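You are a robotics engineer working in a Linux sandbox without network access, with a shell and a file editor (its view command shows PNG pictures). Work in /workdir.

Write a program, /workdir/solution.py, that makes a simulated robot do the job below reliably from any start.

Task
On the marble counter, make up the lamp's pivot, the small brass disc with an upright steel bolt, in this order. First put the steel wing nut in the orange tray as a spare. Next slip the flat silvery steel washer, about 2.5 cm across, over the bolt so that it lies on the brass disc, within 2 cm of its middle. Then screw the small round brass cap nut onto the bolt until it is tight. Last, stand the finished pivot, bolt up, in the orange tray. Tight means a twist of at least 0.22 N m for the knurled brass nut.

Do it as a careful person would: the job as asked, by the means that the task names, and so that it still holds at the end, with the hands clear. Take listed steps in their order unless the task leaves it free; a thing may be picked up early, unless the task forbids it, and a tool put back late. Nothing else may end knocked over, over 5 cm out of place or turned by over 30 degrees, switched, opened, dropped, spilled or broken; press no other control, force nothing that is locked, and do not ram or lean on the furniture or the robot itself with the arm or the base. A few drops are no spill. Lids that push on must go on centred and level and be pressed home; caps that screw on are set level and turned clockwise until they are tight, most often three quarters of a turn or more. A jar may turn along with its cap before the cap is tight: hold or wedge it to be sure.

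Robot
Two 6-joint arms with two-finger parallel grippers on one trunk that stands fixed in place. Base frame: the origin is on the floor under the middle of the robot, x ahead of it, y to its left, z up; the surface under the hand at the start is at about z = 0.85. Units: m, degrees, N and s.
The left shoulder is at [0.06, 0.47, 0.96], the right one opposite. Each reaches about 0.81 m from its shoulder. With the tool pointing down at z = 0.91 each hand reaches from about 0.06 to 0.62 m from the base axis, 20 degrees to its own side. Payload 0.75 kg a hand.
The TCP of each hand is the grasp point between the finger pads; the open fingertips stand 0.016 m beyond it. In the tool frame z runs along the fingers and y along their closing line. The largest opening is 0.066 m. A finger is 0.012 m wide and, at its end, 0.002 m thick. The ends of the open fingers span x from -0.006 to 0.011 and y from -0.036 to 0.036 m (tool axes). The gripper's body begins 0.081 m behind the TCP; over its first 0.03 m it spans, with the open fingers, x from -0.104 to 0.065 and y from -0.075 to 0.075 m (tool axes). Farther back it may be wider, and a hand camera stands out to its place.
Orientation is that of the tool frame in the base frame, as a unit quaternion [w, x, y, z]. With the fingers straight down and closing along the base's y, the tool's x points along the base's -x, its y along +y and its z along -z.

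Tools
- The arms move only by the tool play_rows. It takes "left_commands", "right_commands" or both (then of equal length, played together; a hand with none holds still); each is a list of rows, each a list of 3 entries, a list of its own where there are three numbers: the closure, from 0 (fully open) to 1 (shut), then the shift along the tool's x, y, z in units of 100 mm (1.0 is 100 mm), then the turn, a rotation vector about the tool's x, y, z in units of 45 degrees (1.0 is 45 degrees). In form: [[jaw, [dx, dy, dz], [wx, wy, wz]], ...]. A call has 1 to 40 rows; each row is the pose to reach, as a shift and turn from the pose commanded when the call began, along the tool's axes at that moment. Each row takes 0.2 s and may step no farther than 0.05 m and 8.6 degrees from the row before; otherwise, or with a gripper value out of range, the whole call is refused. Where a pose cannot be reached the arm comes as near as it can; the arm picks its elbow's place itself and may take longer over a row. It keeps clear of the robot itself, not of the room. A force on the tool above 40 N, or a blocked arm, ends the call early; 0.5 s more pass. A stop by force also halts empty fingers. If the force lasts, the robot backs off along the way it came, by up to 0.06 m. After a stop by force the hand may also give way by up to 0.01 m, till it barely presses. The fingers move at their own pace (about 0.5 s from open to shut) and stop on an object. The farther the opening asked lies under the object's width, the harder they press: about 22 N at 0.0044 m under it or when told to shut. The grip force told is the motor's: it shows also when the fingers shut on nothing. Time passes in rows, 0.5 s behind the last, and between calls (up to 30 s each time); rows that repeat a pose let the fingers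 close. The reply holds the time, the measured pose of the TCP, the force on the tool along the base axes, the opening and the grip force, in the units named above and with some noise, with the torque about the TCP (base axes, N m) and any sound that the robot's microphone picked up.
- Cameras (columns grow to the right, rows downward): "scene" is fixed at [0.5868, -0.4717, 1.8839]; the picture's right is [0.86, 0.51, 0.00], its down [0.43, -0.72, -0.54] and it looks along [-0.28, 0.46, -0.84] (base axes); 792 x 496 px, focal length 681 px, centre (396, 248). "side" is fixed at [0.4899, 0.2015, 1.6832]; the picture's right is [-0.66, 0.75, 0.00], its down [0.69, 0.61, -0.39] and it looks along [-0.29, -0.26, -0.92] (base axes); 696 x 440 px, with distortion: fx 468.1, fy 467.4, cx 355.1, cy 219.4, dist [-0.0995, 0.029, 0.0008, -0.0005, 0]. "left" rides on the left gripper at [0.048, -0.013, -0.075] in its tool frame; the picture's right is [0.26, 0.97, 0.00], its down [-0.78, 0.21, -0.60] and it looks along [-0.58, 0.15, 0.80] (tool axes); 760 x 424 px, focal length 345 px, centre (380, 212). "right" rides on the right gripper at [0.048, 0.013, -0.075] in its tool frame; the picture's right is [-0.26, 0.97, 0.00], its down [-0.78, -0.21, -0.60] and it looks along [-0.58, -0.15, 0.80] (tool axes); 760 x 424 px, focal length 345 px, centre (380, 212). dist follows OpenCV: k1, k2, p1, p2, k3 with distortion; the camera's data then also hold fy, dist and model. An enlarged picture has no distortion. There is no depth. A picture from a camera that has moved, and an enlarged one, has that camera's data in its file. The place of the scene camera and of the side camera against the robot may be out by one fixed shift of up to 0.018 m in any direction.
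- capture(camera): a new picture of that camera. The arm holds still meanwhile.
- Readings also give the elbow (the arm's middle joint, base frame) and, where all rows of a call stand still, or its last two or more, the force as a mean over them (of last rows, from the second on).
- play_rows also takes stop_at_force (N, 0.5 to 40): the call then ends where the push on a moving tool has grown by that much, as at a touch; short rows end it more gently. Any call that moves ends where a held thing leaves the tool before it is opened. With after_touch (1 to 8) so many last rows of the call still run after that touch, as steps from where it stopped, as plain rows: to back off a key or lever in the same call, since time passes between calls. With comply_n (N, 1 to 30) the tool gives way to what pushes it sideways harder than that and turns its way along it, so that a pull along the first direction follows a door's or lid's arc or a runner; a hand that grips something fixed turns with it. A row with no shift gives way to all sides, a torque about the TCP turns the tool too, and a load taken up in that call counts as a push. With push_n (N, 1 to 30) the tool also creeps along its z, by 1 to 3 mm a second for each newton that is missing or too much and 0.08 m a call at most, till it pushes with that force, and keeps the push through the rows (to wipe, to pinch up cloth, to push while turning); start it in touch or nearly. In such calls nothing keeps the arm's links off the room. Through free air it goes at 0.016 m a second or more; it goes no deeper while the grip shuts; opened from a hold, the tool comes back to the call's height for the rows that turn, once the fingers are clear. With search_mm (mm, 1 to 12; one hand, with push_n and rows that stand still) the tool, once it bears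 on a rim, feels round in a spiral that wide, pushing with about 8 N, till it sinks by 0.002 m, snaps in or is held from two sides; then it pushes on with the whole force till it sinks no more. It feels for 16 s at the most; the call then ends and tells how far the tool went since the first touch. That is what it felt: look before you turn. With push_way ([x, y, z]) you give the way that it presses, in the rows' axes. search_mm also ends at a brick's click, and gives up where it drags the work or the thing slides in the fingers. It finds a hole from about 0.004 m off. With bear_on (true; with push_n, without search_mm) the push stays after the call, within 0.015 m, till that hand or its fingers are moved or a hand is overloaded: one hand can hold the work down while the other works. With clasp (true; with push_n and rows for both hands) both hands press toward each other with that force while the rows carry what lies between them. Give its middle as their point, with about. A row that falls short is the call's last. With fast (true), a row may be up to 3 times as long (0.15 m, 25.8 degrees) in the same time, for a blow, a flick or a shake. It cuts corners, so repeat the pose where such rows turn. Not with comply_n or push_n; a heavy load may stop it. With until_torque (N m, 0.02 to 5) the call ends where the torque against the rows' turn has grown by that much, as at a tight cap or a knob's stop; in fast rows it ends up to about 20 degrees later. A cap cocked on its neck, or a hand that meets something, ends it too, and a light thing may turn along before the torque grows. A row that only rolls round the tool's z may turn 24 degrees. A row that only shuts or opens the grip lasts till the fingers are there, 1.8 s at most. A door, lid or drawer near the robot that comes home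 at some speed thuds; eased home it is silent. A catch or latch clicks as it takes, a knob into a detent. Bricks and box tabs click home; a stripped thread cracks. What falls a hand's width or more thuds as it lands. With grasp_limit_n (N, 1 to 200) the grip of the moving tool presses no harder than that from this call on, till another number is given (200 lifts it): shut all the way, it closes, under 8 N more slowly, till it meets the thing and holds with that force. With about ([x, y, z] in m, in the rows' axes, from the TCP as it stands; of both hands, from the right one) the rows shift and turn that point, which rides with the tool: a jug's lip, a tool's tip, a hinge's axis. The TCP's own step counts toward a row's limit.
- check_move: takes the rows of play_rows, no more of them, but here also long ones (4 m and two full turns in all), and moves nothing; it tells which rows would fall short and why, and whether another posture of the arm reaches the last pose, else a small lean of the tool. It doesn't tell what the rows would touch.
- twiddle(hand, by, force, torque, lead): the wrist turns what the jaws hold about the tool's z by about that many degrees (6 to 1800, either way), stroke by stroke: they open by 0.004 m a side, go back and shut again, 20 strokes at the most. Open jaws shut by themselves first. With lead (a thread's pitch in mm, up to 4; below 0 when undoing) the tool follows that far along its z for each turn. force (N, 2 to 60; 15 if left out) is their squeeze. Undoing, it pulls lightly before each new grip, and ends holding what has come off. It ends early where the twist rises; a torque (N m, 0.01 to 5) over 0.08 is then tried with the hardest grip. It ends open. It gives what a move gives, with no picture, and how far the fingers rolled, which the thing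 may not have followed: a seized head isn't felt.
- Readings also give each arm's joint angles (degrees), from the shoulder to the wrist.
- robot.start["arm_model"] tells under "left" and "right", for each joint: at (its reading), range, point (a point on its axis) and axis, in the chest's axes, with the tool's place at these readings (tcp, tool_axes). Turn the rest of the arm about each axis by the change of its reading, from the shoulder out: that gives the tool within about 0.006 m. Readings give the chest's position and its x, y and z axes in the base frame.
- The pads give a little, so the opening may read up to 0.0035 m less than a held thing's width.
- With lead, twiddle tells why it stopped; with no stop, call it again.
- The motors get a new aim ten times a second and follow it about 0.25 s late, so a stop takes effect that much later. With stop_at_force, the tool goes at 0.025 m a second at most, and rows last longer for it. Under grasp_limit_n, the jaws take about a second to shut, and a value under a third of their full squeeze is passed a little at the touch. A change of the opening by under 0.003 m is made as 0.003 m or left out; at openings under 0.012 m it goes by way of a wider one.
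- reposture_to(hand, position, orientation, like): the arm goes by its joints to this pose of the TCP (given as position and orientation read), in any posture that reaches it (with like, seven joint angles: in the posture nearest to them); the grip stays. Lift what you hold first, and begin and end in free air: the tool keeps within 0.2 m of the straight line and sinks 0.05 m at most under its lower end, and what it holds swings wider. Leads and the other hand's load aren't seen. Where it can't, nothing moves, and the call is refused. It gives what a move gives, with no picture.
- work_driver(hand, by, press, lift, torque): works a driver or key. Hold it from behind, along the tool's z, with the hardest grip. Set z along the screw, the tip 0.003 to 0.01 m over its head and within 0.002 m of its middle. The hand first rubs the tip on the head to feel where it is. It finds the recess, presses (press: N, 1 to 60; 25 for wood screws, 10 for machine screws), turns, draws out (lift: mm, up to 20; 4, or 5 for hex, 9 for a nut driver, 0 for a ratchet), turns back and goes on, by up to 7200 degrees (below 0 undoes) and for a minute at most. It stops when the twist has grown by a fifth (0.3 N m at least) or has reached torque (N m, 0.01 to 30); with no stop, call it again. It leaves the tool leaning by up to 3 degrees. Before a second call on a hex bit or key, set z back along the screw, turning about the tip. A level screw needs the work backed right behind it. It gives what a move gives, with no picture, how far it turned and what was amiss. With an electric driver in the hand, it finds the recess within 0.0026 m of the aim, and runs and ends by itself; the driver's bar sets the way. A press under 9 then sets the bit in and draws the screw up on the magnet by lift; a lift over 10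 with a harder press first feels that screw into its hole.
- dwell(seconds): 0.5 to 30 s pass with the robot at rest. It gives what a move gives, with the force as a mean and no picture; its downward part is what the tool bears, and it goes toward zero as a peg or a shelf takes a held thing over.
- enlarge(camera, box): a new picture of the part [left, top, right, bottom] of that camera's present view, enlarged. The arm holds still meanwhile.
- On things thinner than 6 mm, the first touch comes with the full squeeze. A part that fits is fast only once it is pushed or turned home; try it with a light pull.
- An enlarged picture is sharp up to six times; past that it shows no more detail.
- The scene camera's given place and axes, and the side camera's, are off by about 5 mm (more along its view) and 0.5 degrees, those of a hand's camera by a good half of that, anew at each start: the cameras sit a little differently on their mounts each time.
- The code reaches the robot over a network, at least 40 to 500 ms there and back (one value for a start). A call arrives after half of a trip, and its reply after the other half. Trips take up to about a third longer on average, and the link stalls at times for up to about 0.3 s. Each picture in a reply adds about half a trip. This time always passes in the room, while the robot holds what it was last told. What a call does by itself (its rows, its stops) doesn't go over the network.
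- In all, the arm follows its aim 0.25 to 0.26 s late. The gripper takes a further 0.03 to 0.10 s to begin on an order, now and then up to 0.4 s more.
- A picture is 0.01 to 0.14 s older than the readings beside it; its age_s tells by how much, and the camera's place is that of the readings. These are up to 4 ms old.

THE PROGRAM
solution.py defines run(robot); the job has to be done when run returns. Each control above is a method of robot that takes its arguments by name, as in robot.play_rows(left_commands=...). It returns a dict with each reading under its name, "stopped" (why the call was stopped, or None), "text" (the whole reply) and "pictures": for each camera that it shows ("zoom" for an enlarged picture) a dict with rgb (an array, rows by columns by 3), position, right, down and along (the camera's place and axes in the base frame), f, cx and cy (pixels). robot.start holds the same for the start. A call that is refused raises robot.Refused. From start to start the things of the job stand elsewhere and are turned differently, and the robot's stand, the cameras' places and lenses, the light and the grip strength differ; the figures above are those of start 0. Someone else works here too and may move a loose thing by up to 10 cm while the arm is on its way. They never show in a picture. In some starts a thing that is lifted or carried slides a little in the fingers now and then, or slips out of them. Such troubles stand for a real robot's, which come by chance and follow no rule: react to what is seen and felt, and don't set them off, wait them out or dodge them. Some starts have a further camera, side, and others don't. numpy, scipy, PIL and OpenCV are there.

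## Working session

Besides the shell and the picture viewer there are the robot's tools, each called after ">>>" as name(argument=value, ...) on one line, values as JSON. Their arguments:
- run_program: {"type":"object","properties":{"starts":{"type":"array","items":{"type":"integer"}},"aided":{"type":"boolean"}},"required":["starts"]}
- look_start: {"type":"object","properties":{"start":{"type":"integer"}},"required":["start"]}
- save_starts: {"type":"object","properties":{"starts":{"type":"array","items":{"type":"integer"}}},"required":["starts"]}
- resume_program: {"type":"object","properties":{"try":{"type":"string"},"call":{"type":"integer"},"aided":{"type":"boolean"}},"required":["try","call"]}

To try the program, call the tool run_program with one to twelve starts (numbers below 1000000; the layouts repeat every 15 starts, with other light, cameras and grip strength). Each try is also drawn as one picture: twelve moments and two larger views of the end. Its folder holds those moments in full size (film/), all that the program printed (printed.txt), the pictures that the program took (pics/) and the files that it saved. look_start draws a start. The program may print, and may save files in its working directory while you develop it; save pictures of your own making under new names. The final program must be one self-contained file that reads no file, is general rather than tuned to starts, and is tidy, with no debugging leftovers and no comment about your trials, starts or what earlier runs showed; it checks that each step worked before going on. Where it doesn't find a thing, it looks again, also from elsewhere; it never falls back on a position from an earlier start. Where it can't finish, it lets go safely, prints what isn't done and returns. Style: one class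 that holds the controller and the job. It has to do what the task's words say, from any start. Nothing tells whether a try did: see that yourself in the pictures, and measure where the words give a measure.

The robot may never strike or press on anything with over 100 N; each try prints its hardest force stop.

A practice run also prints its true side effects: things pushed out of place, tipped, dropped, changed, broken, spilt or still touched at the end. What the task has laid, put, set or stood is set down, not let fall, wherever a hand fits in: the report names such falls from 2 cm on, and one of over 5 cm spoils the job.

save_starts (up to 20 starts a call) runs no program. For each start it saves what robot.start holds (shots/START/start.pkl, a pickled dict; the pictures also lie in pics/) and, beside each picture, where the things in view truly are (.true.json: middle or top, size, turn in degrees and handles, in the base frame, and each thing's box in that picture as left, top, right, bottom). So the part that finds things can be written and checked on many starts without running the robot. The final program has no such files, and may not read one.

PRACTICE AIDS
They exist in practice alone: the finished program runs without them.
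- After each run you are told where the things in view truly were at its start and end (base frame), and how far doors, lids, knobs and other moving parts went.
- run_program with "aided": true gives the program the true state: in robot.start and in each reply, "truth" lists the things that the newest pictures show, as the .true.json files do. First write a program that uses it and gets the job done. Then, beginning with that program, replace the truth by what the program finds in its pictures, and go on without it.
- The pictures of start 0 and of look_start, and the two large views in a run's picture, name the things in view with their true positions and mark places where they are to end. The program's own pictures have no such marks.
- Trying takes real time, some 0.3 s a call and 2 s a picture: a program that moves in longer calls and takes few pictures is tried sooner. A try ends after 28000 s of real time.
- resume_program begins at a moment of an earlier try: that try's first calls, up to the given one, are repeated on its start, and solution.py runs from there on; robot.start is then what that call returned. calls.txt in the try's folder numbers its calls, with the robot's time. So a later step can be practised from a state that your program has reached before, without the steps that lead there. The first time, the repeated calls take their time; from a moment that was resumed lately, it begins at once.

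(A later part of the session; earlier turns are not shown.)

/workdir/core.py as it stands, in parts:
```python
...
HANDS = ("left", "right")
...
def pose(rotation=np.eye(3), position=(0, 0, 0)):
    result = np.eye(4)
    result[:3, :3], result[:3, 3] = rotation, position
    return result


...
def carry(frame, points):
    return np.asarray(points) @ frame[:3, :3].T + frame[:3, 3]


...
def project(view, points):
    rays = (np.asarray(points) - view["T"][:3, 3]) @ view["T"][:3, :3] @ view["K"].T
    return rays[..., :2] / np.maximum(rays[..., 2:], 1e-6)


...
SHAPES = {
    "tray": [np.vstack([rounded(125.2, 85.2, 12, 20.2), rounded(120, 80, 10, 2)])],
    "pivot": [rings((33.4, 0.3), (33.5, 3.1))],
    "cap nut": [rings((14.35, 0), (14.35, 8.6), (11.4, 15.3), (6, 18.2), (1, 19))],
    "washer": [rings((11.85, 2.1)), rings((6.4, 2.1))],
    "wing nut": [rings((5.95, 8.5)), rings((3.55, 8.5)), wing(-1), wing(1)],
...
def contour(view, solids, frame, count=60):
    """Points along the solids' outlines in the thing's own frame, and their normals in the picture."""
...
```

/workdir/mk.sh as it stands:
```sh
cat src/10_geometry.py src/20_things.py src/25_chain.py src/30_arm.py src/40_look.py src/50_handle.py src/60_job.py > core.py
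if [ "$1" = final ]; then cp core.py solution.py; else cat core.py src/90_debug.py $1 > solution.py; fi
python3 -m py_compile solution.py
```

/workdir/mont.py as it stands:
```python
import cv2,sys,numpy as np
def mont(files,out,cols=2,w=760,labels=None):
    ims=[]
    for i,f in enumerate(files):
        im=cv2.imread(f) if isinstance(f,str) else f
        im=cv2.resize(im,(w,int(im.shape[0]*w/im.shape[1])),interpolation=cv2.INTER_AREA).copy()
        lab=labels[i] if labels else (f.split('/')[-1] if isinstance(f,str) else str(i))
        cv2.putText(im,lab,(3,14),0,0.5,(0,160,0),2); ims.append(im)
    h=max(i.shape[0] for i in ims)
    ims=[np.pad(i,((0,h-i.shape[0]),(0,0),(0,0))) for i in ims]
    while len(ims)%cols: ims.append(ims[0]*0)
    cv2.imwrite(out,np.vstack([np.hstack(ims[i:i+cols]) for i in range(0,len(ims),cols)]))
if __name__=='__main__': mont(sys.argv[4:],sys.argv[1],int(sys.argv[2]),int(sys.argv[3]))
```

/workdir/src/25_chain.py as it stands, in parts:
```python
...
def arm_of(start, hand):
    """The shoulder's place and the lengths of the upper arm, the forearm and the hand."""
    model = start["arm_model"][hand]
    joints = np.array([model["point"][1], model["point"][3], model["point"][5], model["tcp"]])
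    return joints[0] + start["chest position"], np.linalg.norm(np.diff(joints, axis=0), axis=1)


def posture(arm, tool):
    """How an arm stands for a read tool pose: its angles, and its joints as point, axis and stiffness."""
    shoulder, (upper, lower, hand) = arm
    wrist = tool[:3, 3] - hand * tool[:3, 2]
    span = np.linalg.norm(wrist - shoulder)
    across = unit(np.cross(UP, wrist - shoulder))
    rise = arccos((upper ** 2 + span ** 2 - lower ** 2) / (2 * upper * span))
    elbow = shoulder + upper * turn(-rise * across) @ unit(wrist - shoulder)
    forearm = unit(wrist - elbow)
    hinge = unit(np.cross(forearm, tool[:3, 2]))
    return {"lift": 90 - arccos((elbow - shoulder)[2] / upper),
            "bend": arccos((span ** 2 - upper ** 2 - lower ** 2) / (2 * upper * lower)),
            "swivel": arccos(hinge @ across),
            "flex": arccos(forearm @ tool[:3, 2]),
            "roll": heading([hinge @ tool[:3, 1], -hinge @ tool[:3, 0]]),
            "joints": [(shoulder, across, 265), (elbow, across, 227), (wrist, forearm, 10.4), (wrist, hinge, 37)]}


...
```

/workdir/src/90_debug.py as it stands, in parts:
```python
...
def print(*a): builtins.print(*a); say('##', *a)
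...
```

```bash
cd /workdir && sed -i 's/"roll": heading(\[hinge @ tool\[:3, 1\], -hinge @ tool\[:3, 0\]\])/"roll": heading([hinge @ tool[:3, 1], hinge @ tool[:3, 0]])/' src/25_chain.py && sh mk.sh && python3 - <<'EOF'
import pickle
from core import *
L=pickle.load(open('runs/016_start1/log.pkl','rb'))
for i in (0,35,45,60):
  for h in HANDS:
    o=L[i][2]; w,x,y,z=o[h+'_orientation']; T=pose(Rotation.from_quat([x,y,z,w]).as_matrix(),o[h+'_position']); p=posture(arm_of(L[0][2],h),T); print(h,{k:round(v,1) for k,v in p.items() if k!='joints'}.values(),o[h+'_joint angles'])
print(L[0][2]['arm_model']['left']['range'])
EOF
cut -c1-200 runs/016_start1/out.txt | sed -n 6,22p;  cut -c1-200 runs/016_start10/out.txt | sed -n 6,16p; cut -c1-200 runs/016_start6/out.txt | sed -n 6,14p
cat > fv.py <<'EOF'
"""fv.py run:at[,at..] ...  overlays of logged fits"""
import pickle,glob,sys,functools
from core import *
from mont import mont
np.set_printoptions(precision=2,suppress=True,linewidth=200)
@functools.lru_cache(None)
def load(run):
    d='runs/'+run; L=pickle.load(open(d+'/log.pkl','rb')); D=pickle.load(open(d+'/debug.pkl','rb'))
    F=sorted(glob.glob(d+'/pics/*.png'),key=lambda f:int(f.split('/')[-1].split('_')[0])); F=[f for f in F if not f.split('/')[-1].startswith('000')]
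    I=[i for i,(n,k,o) in enumerate(L) if i and o['pictures']]
    return dict(zip(I,F[len(F)-len(I):])),D['fits']
def views(run,f): return [dict(rgb=cv2.imread(load(run)[0][n])[:,:,::-1].copy(),K=K,T=T,n=n) for n,K,T in f['views']]
def name_of(f): return next(n for n,s in SHAPES.items() if len(s)==len(f['solids']) and len(s[0])==len(f['solids'][0]) and abs(np.ptp(s[0][:,0])-np.ptp(f['solids'][0][:,0]))<.006) if len(f['solids'])<3 else 'wing nut'
def overlay(v,solids,F,size=300):
    p,_=contour(v,solids,F,40); uv=project(v,carry(F,p)); c=(uv.max(0)+uv.min(0))/2; r=(uv.max(0)-uv.min(0)).max()*0.65; k=size/2/r
    im=cv2.warpAffine(v['rgb'][:,:,::-1],np.array([[k,0,size/2-k*c[0]],[0,k,size/2-k*c[1]]]),(size,size),flags=cv2.INTER_CUBIC)
    for u in (uv-c)*k+size/2: cv2.circle(im,(int(round(u[0])),int(round(u[1]))),1,(255,0,0),-1)
    return im
if __name__=='__main__':
    ims=[];labs=[]
    for a in sys.argv[1:]:
        run,ats=a.split(':')
        for at in map(int,ats.split(',')):
            f=[f for f in load(run)[1] if f['at']==at][-1]
            ims.append(overlay(views(run,f)[0],f['solids'],f['result'][0])); labs.append('%s:%d q%.2f'%(run[4:],at,f['result'][1]))
    mont(ims,'v/a.jpg',min(5,len(ims)),300,labs)
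EOF
```

```text
left dict_values([np.float64(81.2), np.float64(81.3), np.float64(0.1), np.float64(90.6), np.float64(-38.2)]) [38.2, -2.5, 0.0, 92.6, 0.0, 90.5, 38.1]
right dict_values([np.float64(55.5), np.float64(46.3), np.float64(0.1), np.float64(99.9), np.float64(61.3)]) [61.4, 23.4, 0.0, 57.4, 0.1, 100.0, 61.2]
left dict_values([np.float64(73.5), np.float64(111.8), np.float64(2.7), np.float64(84.1), np.float64(-22.5)]) [23.9, -27.7, 0.0, 123.1, 2.6, 84.1, 22.6]
right dict_values([np.float64(35.3), np.float64(31.7), np.float64(20.7), np.float64(85.2), np.float64(116.7)]) [50.6, 43.6, 0.0, 42.8, 20.7, 85.3, 116.6]
left dict_values([np.float64(73.4), np.float64(112.0), np.float64(2.6), np.float64(84.0), np.float64(-22.7)]) [23.8, -27.8, 0.0, 123.2, 2.6, 84.1, 22.6]
right dict_values([np.float64(34.1), np.float64(46.0), np.float64(21.5), np.float64(69.8), np.float64(112.4)]) [50.7, 44.7, 0.0, 57.2, 21.5, 69.8, 112.4]
left dict_values([np.float64(73.3), np.float64(112.0), np.float64(2.7), np.float64(84.0), np.float64(-22.6)]) [23.8, -28.0, 0.0, 123.2, 2.7, 84.0, 22.5]
right dict_values([np.float64(33.5), np.float64(47.6), np.float64(21.5), np.float64(67.8), np.float64(112.0)]) [50.8, 45.3, 0.0, 58.8, 21.6, 67.8, 112.0]
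[[-175.0, 175.0], [-104.0, 70.0], [0.0, 0.0], [2.0, 178.0], [-175.0, 175.0], [-105.0, 126.0], [-175.0, 175.0]]
30  > pick right wing nut -20 t62
32   travel x2 L tips(250.1 378.5 161.0) z(-0.4 -0.0) r-23 lag(-0 1 1) F(10 -5 5) w66.0 
35   travel x3 R tips(369.6 31.2 105.3) z(-8.1 18.6) r-117 lag(1 0 -5) F(-11 -12 -1) w24.6 
38   sight x1 wing nut q0.71/1.00 at(372.0 28.8) moved(0.2 0.2) win@(370 29 10) t0 y112
40   settle x2 miss(-0.3 -0.7 0.3) R tips(371.1 32.2 38.6) z(-7.6 18.3) r-113 lag(-0 -0 15) F(14 17 -1) w24.6
43   sight x1 wing nut q0.64/1.00 at(372.0 28.7) moved(0.0 -0.0) win@(370 29 10) t0 y112
45   settle x2 miss(-0.0 -0.4 -1.6) R tips(370.9 31.8 17.5) z(-7.7 18.6) r-112 lag(-1 -2 -8) F(1 3 6) w24.6
48   sight x1 wing nut q0.58/1.00 at(372.0 28.6) moved(0.0 -0.1) win@(370 29 10) t0 y112
55   settle x7 miss(-0.1 -0.3 0.7) R tips(370.9 31.7 9.1) z(-7.3 18.3) r-113 lag(-1 0 -1) F(-13 -17 -1) w24.6
59   lower x4 miss(0.7 -0.2 -0.2) R tips(370.2 31.5 4.1) z(-7.5 18.7) r-112 lag(-0 -2 -7) F(-9 -8 2) w24.6 
60   set_opening x1 R tips(369.8 30.5 3.0) z(-7.6 18.3) r-112 lag(0 -1 -6) F(-15 -16 -0) w11.8 grip20
60  > put right tray t121
64   !! play_rows right hand out of reach, approached as far as the arm can: row 2 (row 2: joint 6 at its end (1 is at the shoulder); short by 0.001 m and 3.0 degrees)
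65   !! play_rows right hand out of reach, approached as far as the arm can: row 2 (row 2: joint 6 at its end (1 is at the shoulder); short by 0.002 m and 6.0 degrees)
65   travel x5 R tips(358.9 -5.8 44.6) z(11.7 29.0) r-175 lag(0 0 0) F(-10 -12 -1) w11.8 win@(354 -8 54) t15 y49
65 ## Trouble: the right hand was stopped on its way.
65 > clear_hands  t134
30  > pick right wing nut 30 t67
32   travel x2 L tips(250.7 376.0 161.3) z(-0.4 -0.6) r-25 lag(-1 4 1) F(10 -6 6) w66.1 
34   travel x2 R tips(470.0 19.8 102.2) z(27.8 8.7) r-40 lag(3 3 -2) F(-16 -23 -4) w24.6 
37   sight RAISED q0.33/0.81
37 ## Trouble: the wing nut is not where it was expected.
37 > clear_hands  t93
37 > stow_wing_nut  t93
37  > find tray wing nut t93
40   travel x3 R tips(284.6 -156.4 164.9) z(-7.3 0.6) r-52 lag(-0 -5 8) F(10 15 3) w24.6 
46   travel x2 R tips(250.0 -376.5 159.5) z(-0.6 0.4) r-26 lag(-0 -3 2) F(10 7 6) w24.6 
49   travel x3 L tips(286.4 33.4 167.5) z(-7.5 1.9) r-46 lag(-1 -2 -3) F(-14 25 -12) w66.1 
30  > pick left wing nut 30 t71
33   travel x3 R tips(250.7 -378.8 161.1) z(-0.5 1.1) r-27 lag(-1 -1 1) F(10 5 6) w65.9 
35   travel x2 L tips(304.4 68.7 101.5) z(29.0 -6.3) r-70 lag(1 -4 -1) F(-4 13 -1) w25.0 
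38   sight x1 wing nut q0.33/1.00 at(449.0 155.9) moved(0.3 -0.3) win@(300 63 10) t0 y-13
38 ## Trouble: the wing nut is not where it was expected.
38 > clear_hands  t102
38 > stow_wing_nut  t102
38  > find tray wing nut t102
38  > pick left wing nut 30 t103
```

```bash
cd /workdir && python3 - <<'EOF'
from fv import *
ims=[];labs=[]
for run,ats in (('016_start3',(38,54,68,95)),('016_start1',(38,48)),('016_start10',(37,)),('016_start6',(38,))):
    for at in ats:
        f=[f for f in load(run)[1] if f['at']==at][0]
        ims.append(overlay(views(run,f)[0],f['solids'],f['result'][0],380)); labs.append('%s:%d q%.2f'%(run[4:],at,f['result'][1]))
mont(ims,'v/a.jpg',4,380,labs)
EOF
```

```text
(no output)
```

View /workdir/v/a.jpg

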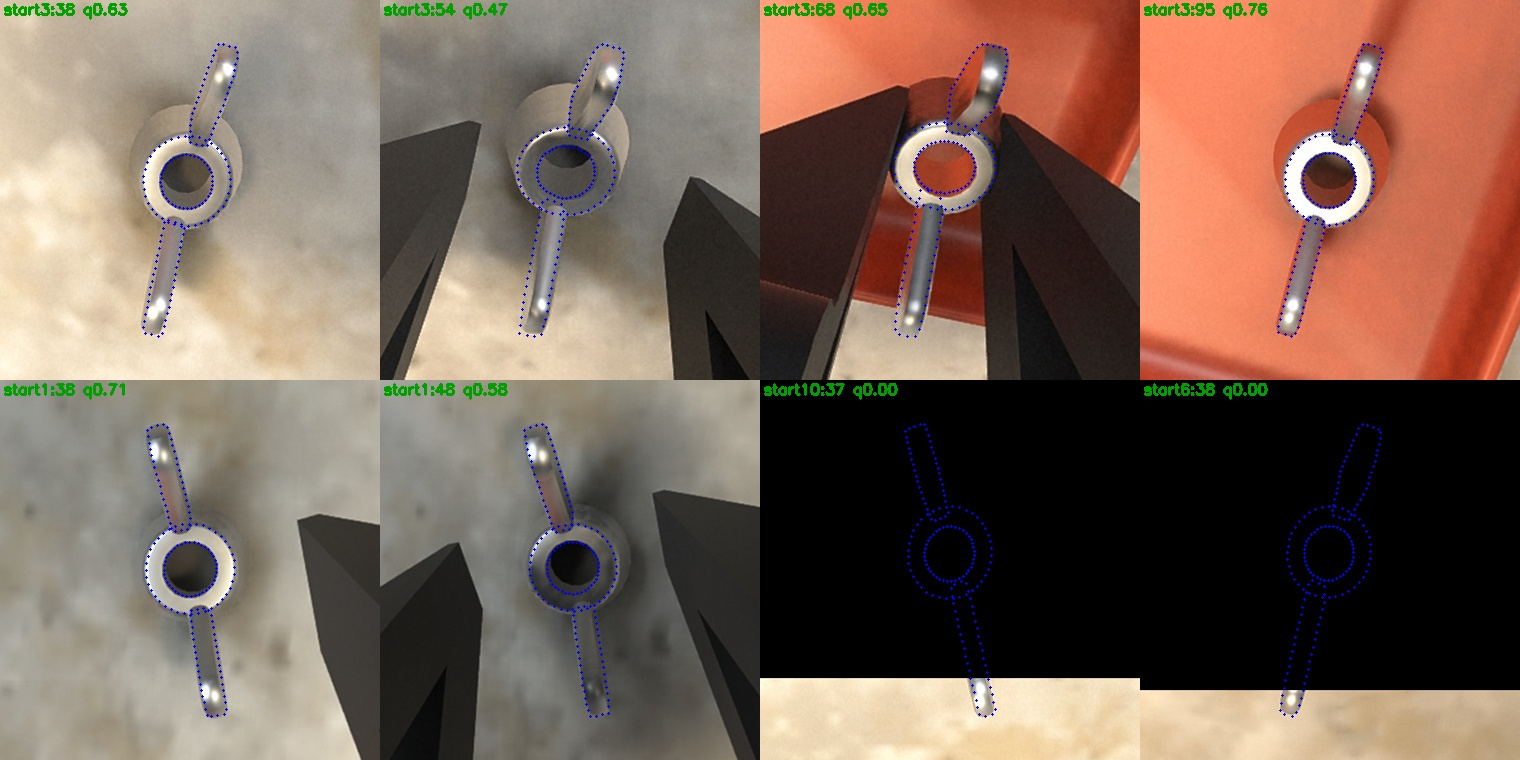

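```bash
cd /workdir && cat mk.sh && wc -l src/*.py && cat src/10_geometry.py
```

```text
cat src/10_geometry.py src/20_things.py src/25_chain.py src/30_arm.py src/40_look.py src/50_handle.py src/60_job.py > core.py
if [ "$1" = final ]; then cp core.py solution.py; else cat core.py src/90_debug.py $1 > solution.py; fi
python3 -m py_compile solution.py
  322 src/10_geometry.py
  226 src/20_things.py
  105 src/25_chain.py
  148 src/30_arm.py
  137 src/40_look.py
  181 src/50_handle.py
  206 src/60_job.py
   84 src/90_debug.py
 1409 total
"""Makes up the lamp's pivot: wing nut into the tray, washer and cap nut onto the bolt, pivot into the tray.

The hand cameras map the marble's pattern and then read their true poses off it, which makes up for the
soft joints. Poses are 4 x 4 matrices in the counter frame: the base frame, raised to the marble.
"""
import collections
import functools
import itertools

import cv2
import numpy as np
from scipy.ndimage import maximum_filter1d
from scipy.spatial.transform import Rotation

MM = 0.001
HANDS = ("left", "right")
UP = np.array([0.0, 0.0, 1.0])
OPENING = 66 * MM
TIP = np.array([2.8, 0.0, 16.0]) * MM   # middle between the fingertips, tool frame
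MAP_CORNER = np.array([0.12, -0.34])
MAP_SIZE = (1160, 1600)
MAP_STEP = 0.5 * MM


# ---------------------------------------------------------------- poses

def pose(rotation=np.eye(3), position=(0, 0, 0)):
    result = np.eye(4)
    result[:3, :3], result[:3, 3] = rotation, position
    return result


def turn(vector):
    """Rotation matrix of a rotation vector in degrees."""
    return Rotation.from_rotvec(np.asarray(vector, float), degrees=True).as_matrix()


def turn_of(rotation):
    return Rotation.from_matrix(rotation).as_rotvec(degrees=True)


def carry(frame, points):
    return np.asarray(points) @ frame[:3, :3].T + frame[:3, 3]


def shifted(frame, shift):
    return pose(frame[:3, :3], frame[:3, 3] + shift)


def nudged(frame, step):
    return pose(turn(step[3:6]) @ frame[:3, :3], frame[:3, 3] + step[:3])


def pointing(yaw, lean=0.0, toward=None):
    """Tool axes: fingers down, camera looking along the heading yaw; then leaned to point toward a heading."""
    across = turn([0, 0, yaw if toward is None else toward])[:, 1]
    return turn(-lean * across) @ turn([0, 0, yaw]) @ np.diag([-1.0, 1.0, -1.0])


def tips_at(point, axes):
    """The TCP pose that puts the middle of the fingertips at a point."""
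    return pose(axes, np.asarray(point) - axes @ TIP)


def upright(x=0.0, y=0.0, z=0.0, yaw=0.0):
    return pose(turn([0, 0, yaw]), (x, y, z))


def path(start, goal, stride=0.03, roll=0.0):
    """Evenly spaced poses from start (left out) to goal, with so much of the turn made round the tool's z."""
    shift = goal[:3, 3] - start[:3, 3]
    spin = turn_of(goal[:3, :3] @ turn([0, 0, -roll]) @ start[:3, :3].T)
    count = int(max(np.linalg.norm(shift) / stride, (np.linalg.norm(spin) + abs(roll)) / 8)) + 1
    return [nudged(start, part * np.r_[shift, spin]) @ upright(yaw=part * roll)
            for part in np.linspace(0, 1, count + 1)[1:]]


# ---------------------------------------------------------------- pictures
# A view is a dict: rgb, the camera matrix K and the camera's pose T in the counter frame.

def camera_pose(picture):
    axes = np.array([picture["right"], picture["down"], picture["along"]]).T
    return pose(Rotation.from_matrix(axes).as_matrix(), picture["position"])


def view_of(picture, frame):
    matrix = np.array([[picture["f"], 0, picture["cx"] - 0.5],
                       [0, picture.get("fy", picture["f"]), picture["cy"] - 0.5],
                       [0, 0, 1]])
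    rgb = np.ascontiguousarray(picture["rgb"])
    if picture.get("dist") is not None:
        rgb = cv2.undistort(rgb, matrix, np.asarray(picture["dist"], float))
    return {"rgb": rgb, "K": matrix, "T": frame}


def project(view, points):
    rays = (np.asarray(points) - view["T"][:3, 3]) @ view["T"][:3, :3] @ view["K"].T
    return rays[..., :2] / np.maximum(rays[..., 2:], 1e-6)


def on_plane(view, pixels, height=0.0):
    """Where the rays of the pixels meet a level plane."""
    rays = np.c_[pixels, np.ones(len(pixels))] @ np.linalg.inv(view["K"]).T @ view["T"][:3, :3].T
    return view["T"][:3, 3] + rays * (height - view["T"][2, 3]) / rays[:, 2:]


def from_above(view, image, corner, size, height=0.0):
    """An image of the view redrawn on a level grid: columns along x, rows along y."""
    grid = np.c_[np.eye(3)[:, :2] * MAP_STEP, np.r_[corner, height] - view["T"][:3, 3]]
    warp = view["K"] @ view["T"][:3, :3].T @ grid
    flat = cv2.warpPerspective(image, warp, size, flags=cv2.INTER_LINEAR | cv2.WARP_INVERSE_MAP)
    depth = np.add.outer(warp[2, 1] * np.arange(size[1]), warp[2, 0] * np.arange(size[0])) + warp[2, 2]
    flat[depth <= 0] = 0
    return flat


def sample(image, pixels):
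    pixels = np.clip(pixels, -9, 9999).astype(np.float32)
    return cv2.remap(image, pixels[..., 0], pixels[..., 1], cv2.INTER_LINEAR)


def blur(image, sigma):
    return cv2.GaussianBlur(image.astype(np.float32), (0, 0), sigma)


# ---------------------------------------------------------------- the marble's pattern

def pattern(view, corner, size):
    """The marble's fine pattern seen from above, evened out in contrast, and where it is valid."""
    rgb = blur(view["rgb"], 0.7)
    high, low = rgb.max(2), rgb.min(2)
    marble = (high > 0.35 * np.percentile(high, 95)) & (low > 0.55 * high) & (low < 250)
    marble = cv2.erode(marble.astype(np.float32), np.ones((5, 5)), borderValue=0)
    grey = from_above(view, np.log(0.4 * rgb[..., 1] + 0.6 * rgb[..., 2] + 5), corner, size)
    valid = (from_above(view, marble, corner, size) > 0.99).astype(np.float32)

    def mean(image, sigma):
        return blur(image * valid, sigma) / (blur(valid, sigma) + 1e-4)

    detail = mean(grey, 1.2) - mean(grey, 6)
    return valid * detail / np.sqrt(mean(detail ** 2, 10) + 0.008 ** 2), valid


def consistent(first, second, tolerance):
    """The point pairs that one homography explains."""
    if len(first) >= 12:
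        _, keep = cv2.findHomography(first, second, cv2.RANSAC, tolerance)
        if keep is not None and keep.sum() >= 12:
            return first[keep.ravel() > 0], second[keep.ravel() > 0]
    return np.zeros((0, 2)), np.zeros((0, 2))


def keypoints(detail, valid):
    image = np.clip(128 + 50 * cv2.pyrDown(detail), 0, 255).astype(np.uint8)
    points, features = cv2.SIFT_create(3000).detectAndCompute(image, (cv2.pyrDown(valid) > 0.99).astype(np.uint8))
    return 2 * np.array([point.pt for point in points]).reshape(-1, 2), features


def rough_matches(first, second):
    """Like places in two sets of keypoints, however these are turned or shifted."""
    pairs = np.zeros((0, 2), int)
    if min(len(first[0]), len(second[0])) > 12:
        found = cv2.BFMatcher().knnMatch(first[1], second[1], k=2)
        pairs = np.array([(a.queryIdx, a.trainIdx) for a, b in found if a.distance < 0.8 * b.distance], int)
    a, b = first[0][pairs.reshape(-1, 2)[:, 0]], second[0][pairs.reshape(-1, 2)[:, 1]]
    near = np.linalg.norm(a - b, axis=1) < 0.15 / MAP_STEP
    return consistent(a[near], b[near], 3.0)


def fine_matches(first, second, reach, half=16, spacing=20):
    """Like places in two patterns that lie within reach (pixels) of each other."""
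    shared = cv2.blur(first[1] * second[1], (2 * half + 1, 2 * half + 1))
    edge = half + reach
    pairs = []
    for y, x in np.argwhere(shared[edge:-edge:spacing, edge:-edge:spacing] > 0.75) * spacing + edge:
        likeness = cv2.matchTemplate(second[0][y - edge:y + edge + 1, x - edge:x + edge + 1],
                                     first[0][y - half:y + half + 1, x - half:x + half + 1], cv2.TM_CCOEFF_NORMED)
        _, peak, _, (i, j) = cv2.minMaxLoc(likeness)
        if 0.5 < peak < 0.9999 and 0 < min(i, j) and max(i, j) < 2 * reach:
            before, after = likeness[[j, j - 1], [i - 1, i]], likeness[[j, j + 1], [i + 1, i]]
            fine = (before - after) / (2 * (before + after - 2 * peak) - 1e-9)
            pairs.append((x, y, x + i - reach + fine[0], y + j - reach + fine[1]))
    pairs = np.array(pairs, float).reshape(-1, 4)
    return consistent(pairs[:, :2], pairs[:, 2:], 1.0)


def plane_motion(view, pixels):
    """The pixels' places on the counter, their change with the camera's pose, and their coarseness."""
    places = on_plane(view, pixels)
    rays = places - view["T"][:3, 3]
    motion = np.concatenate([np.broadcast_to(np.eye(3), (len(rays), 3, 3)),
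                             np.cross(np.eye(3), rays[:, None]).transpose(0, 2, 1) * np.pi / 180], axis=2)
    slide = motion[:, :2] - (rays[:, :2] / rays[:, 2:])[:, :, None] * motion[:, 2:]
    coarse = (rays ** 2).sum(1) / np.abs(rays[:, 2]) / view["K"][0, 0]
    return places[:, :2], slide, 0.08 * MM + 0.15 * coarse


def robust_rows(slide, gap, noise):
    """Least-squares rows for gaps of a given noise, with outliers weighted down."""
    size = np.linalg.norm(gap, axis=1) / noise
    weight = 1 / noise / np.sqrt(1 + (size / max(1.0, 1.5 * np.median(size))) ** 2)
    return (slide * weight[:, None, None]).reshape(-1, slide.shape[2]), (gap * weight[:, None]).ravel()


def adjust(views, read, ties):
    """Move the cameras, from near their read poses, until tied pixels show the same places."""
    count = len(views)
    trust = np.tile([1 / (6 * MM)] * 3 + [1 / 4.0] * 3, count)
    height = np.tile([0, 0, 1e6, 0, 0, 0], count)
    for _ in range(12):
        drift = np.concatenate([np.r_[view["T"][:3, 3] - frame[:3, 3], turn_of(view["T"][:3, :3] @ frame[:3, :3].T)]
                                for view, frame in zip(views, read)])
        normal = np.diag(trust ** 2) + np.outer(height, height)
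        pull = normal @ drift
        for a, b, pixels_a, pixels_b in ties:
            place_a, slide_a, noise_a = plane_motion(views[a], pixels_a)
            place_b, slide_b, noise_b = plane_motion(views[b], pixels_b)
            rows, gap = robust_rows(np.concatenate([slide_a, -slide_b], axis=2), place_a - place_b,
                                    np.hypot(noise_a, noise_b))
            slots = np.r_[6 * a:6 * a + 6, 6 * b:6 * b + 6]
            normal[np.ix_(slots, slots)] += rows.T @ rows
            pull[slots] += rows.T @ gap
        for view, step in zip(views, np.linalg.solve(normal, -pull).reshape(-1, 6)):
            view["T"] = nudged(view["T"], step)


def grid_places(cells, corner):
    return np.c_[cells * MAP_STEP + corner, np.zeros(len(cells))]


def tie_together(views):
    """Find the true poses of overlapping views of the marble; return the views that are tied in."""
    read = [view["T"] for view in views]
    ties = []
    for rough in (True, False):
        patterns = [pattern(view, MAP_CORNER, MAP_SIZE) for view in views]
        points = [keypoints(*each) for each in patterns] if rough else None
        ties = []
        for a, b in itertools.combinations(range(len(views)), 2):
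            cells = rough_matches(points[a], points[b]) if rough else fine_matches(patterns[a], patterns[b], 6)
            if len(cells[0]):
                ties.append((a, b, project(views[a], grid_places(cells[0], MAP_CORNER)),
                             project(views[b], grid_places(cells[1], MAP_CORNER))))
        adjust(views, read, ties)
    return [view for k, view in enumerate(views) if any(k in tie[:2] for tie in ties)]


def mosaic(views):
    """One pattern of the whole counter; sharper views count for more."""
    total, weights = np.zeros((2,) + MAP_SIZE[::-1], np.float32)
    x, y = (MAP_CORNER[k] + MAP_STEP * np.arange(MAP_SIZE[k]) for k in (0, 1))
    for view in views:
        detail, valid = pattern(view, MAP_CORNER, MAP_SIZE)
        eye = view["T"][:3, 3]
        coarse = (np.add.outer((y - eye[1]) ** 2, (x - eye[0]) ** 2) + eye[2] ** 2) / eye[2] / view["K"][0, 0]
        weight = valid / (0.5 + coarse / MM) ** 2
        total += weight * detail
        weights += weight
    return total / (weights + 1e-6), (weights > 0).astype(np.float32)


def locate_camera(view, marble):
    """Correct the view's pose by the map of the marble; tell whether that worked."""
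    guess = view["T"]
    eye, ahead = guess[:3, 3], guess[:2, 2] / max(np.linalg.norm(guess[:2, 2]), 0.3)
    side = int(np.clip(2.2 * eye[2], 0.28, 0.45) / MAP_STEP)
    middle = (eye[:2] + ahead * max(0.6 * eye[2], 0.1) - MAP_CORNER) / MAP_STEP
    x, y = np.clip(middle - side / 2, 0, np.array(MAP_SIZE) - side).astype(int)
    corner = MAP_CORNER + MAP_STEP * np.array([x, y])
    known = [layer[y:y + side, x:x + side] for layer in marble]

    def improve(match):
        seen, mapped = match(pattern(view, corner, (side, side)))
        if not len(seen):
            return None
        pixels, targets = project(view, grid_places(seen, corner)), grid_places(mapped, corner)[:, :2]
        trust = np.diag([1 / (5 * MM)] * 3 + [1 / 2.0] * 3)
        for _ in range(6):
            places, slide, noise = plane_motion(view, pixels)
            rows, gap = robust_rows(slide, places - targets, noise)
            drift = np.r_[view["T"][:3, 3] - eye, turn_of(view["T"][:3, :3] @ guess[:3, :3].T)]
            step = np.linalg.lstsq(np.vstack([rows, trust]), -np.r_[gap, trust @ drift], rcond=None)[0]
            view["T"] = nudged(view["T"], step)
        if np.median(np.linalg.norm(places - targets, axis=1) / noise) > 1.5:
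            return None
        return np.median(np.linalg.norm(seen - mapped, axis=1))

    for match in (lambda seen: fine_matches(seen, known, 12),
                  lambda seen: rough_matches(keypoints(*seen), keypoints(*known))):
        moved = improve(match)
        if moved is not None and (moved < 1.5 or improve(lambda seen: fine_matches(seen, known, 4)) is not None):
            return True
        view["T"] = guess
    return False


# ---------------------------------------------------------------- the fingers

def mount_by_fingers(view, width):
    """The camera's true pose in the tool frame, from the dark fingertips; and how clear they were."""
    points, ahead = [], []
    for side in (-1, 1):
        corners = np.array([[10.5, 4.2, 6], [7.7, 1.4, 16], [7.7, 0, 16], [-2.1, 0, 16], [-9.1, 1.9, -4]]) * MM
        corners[:, 1] = side * (corners[:, 1] + width / 2)
        for k in (0, 2, 3):
            edge = corners[k + 1] - corners[k]
            points += [corners[k] + edge * part for part in np.linspace(0.1, 0.9 if k == 2 else 0.5, 12)]
            ahead += [edge * 0.01 * side] * 12
    points = np.array(points)
    along = project(view, points + ahead) - project(view, points)
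    outward = along[:, ::-1] * [-1, 1] / np.linalg.norm(along, axis=1)[:, None]
    light = np.minimum(view["rgb"].max(2) / np.percentile(view["rgb"].max(2), 80), 0.8)
    offset, clear = np.zeros(3), 0.0
    for step, count in ((0.9 * MM, 12), (0.3 * MM, 5), (0.08 * MM, 6)):
        gap = max(1.0, step * view["K"][0, 0] / 0.1)
        offsets = offset + step * np.array(list(itertools.product(range(-count, count + 1), repeat=3)))
        pixels = project(view, points - offsets[:, None])
        smooth = blur(light, gap * 0.6)
        scores = (sample(smooth, pixels + gap * outward) - sample(smooth, pixels - gap * outward)).mean(1)
        offset, clear = offsets[scores.argmax()], scores.max()
    return shifted(view["T"], offset), clear
```

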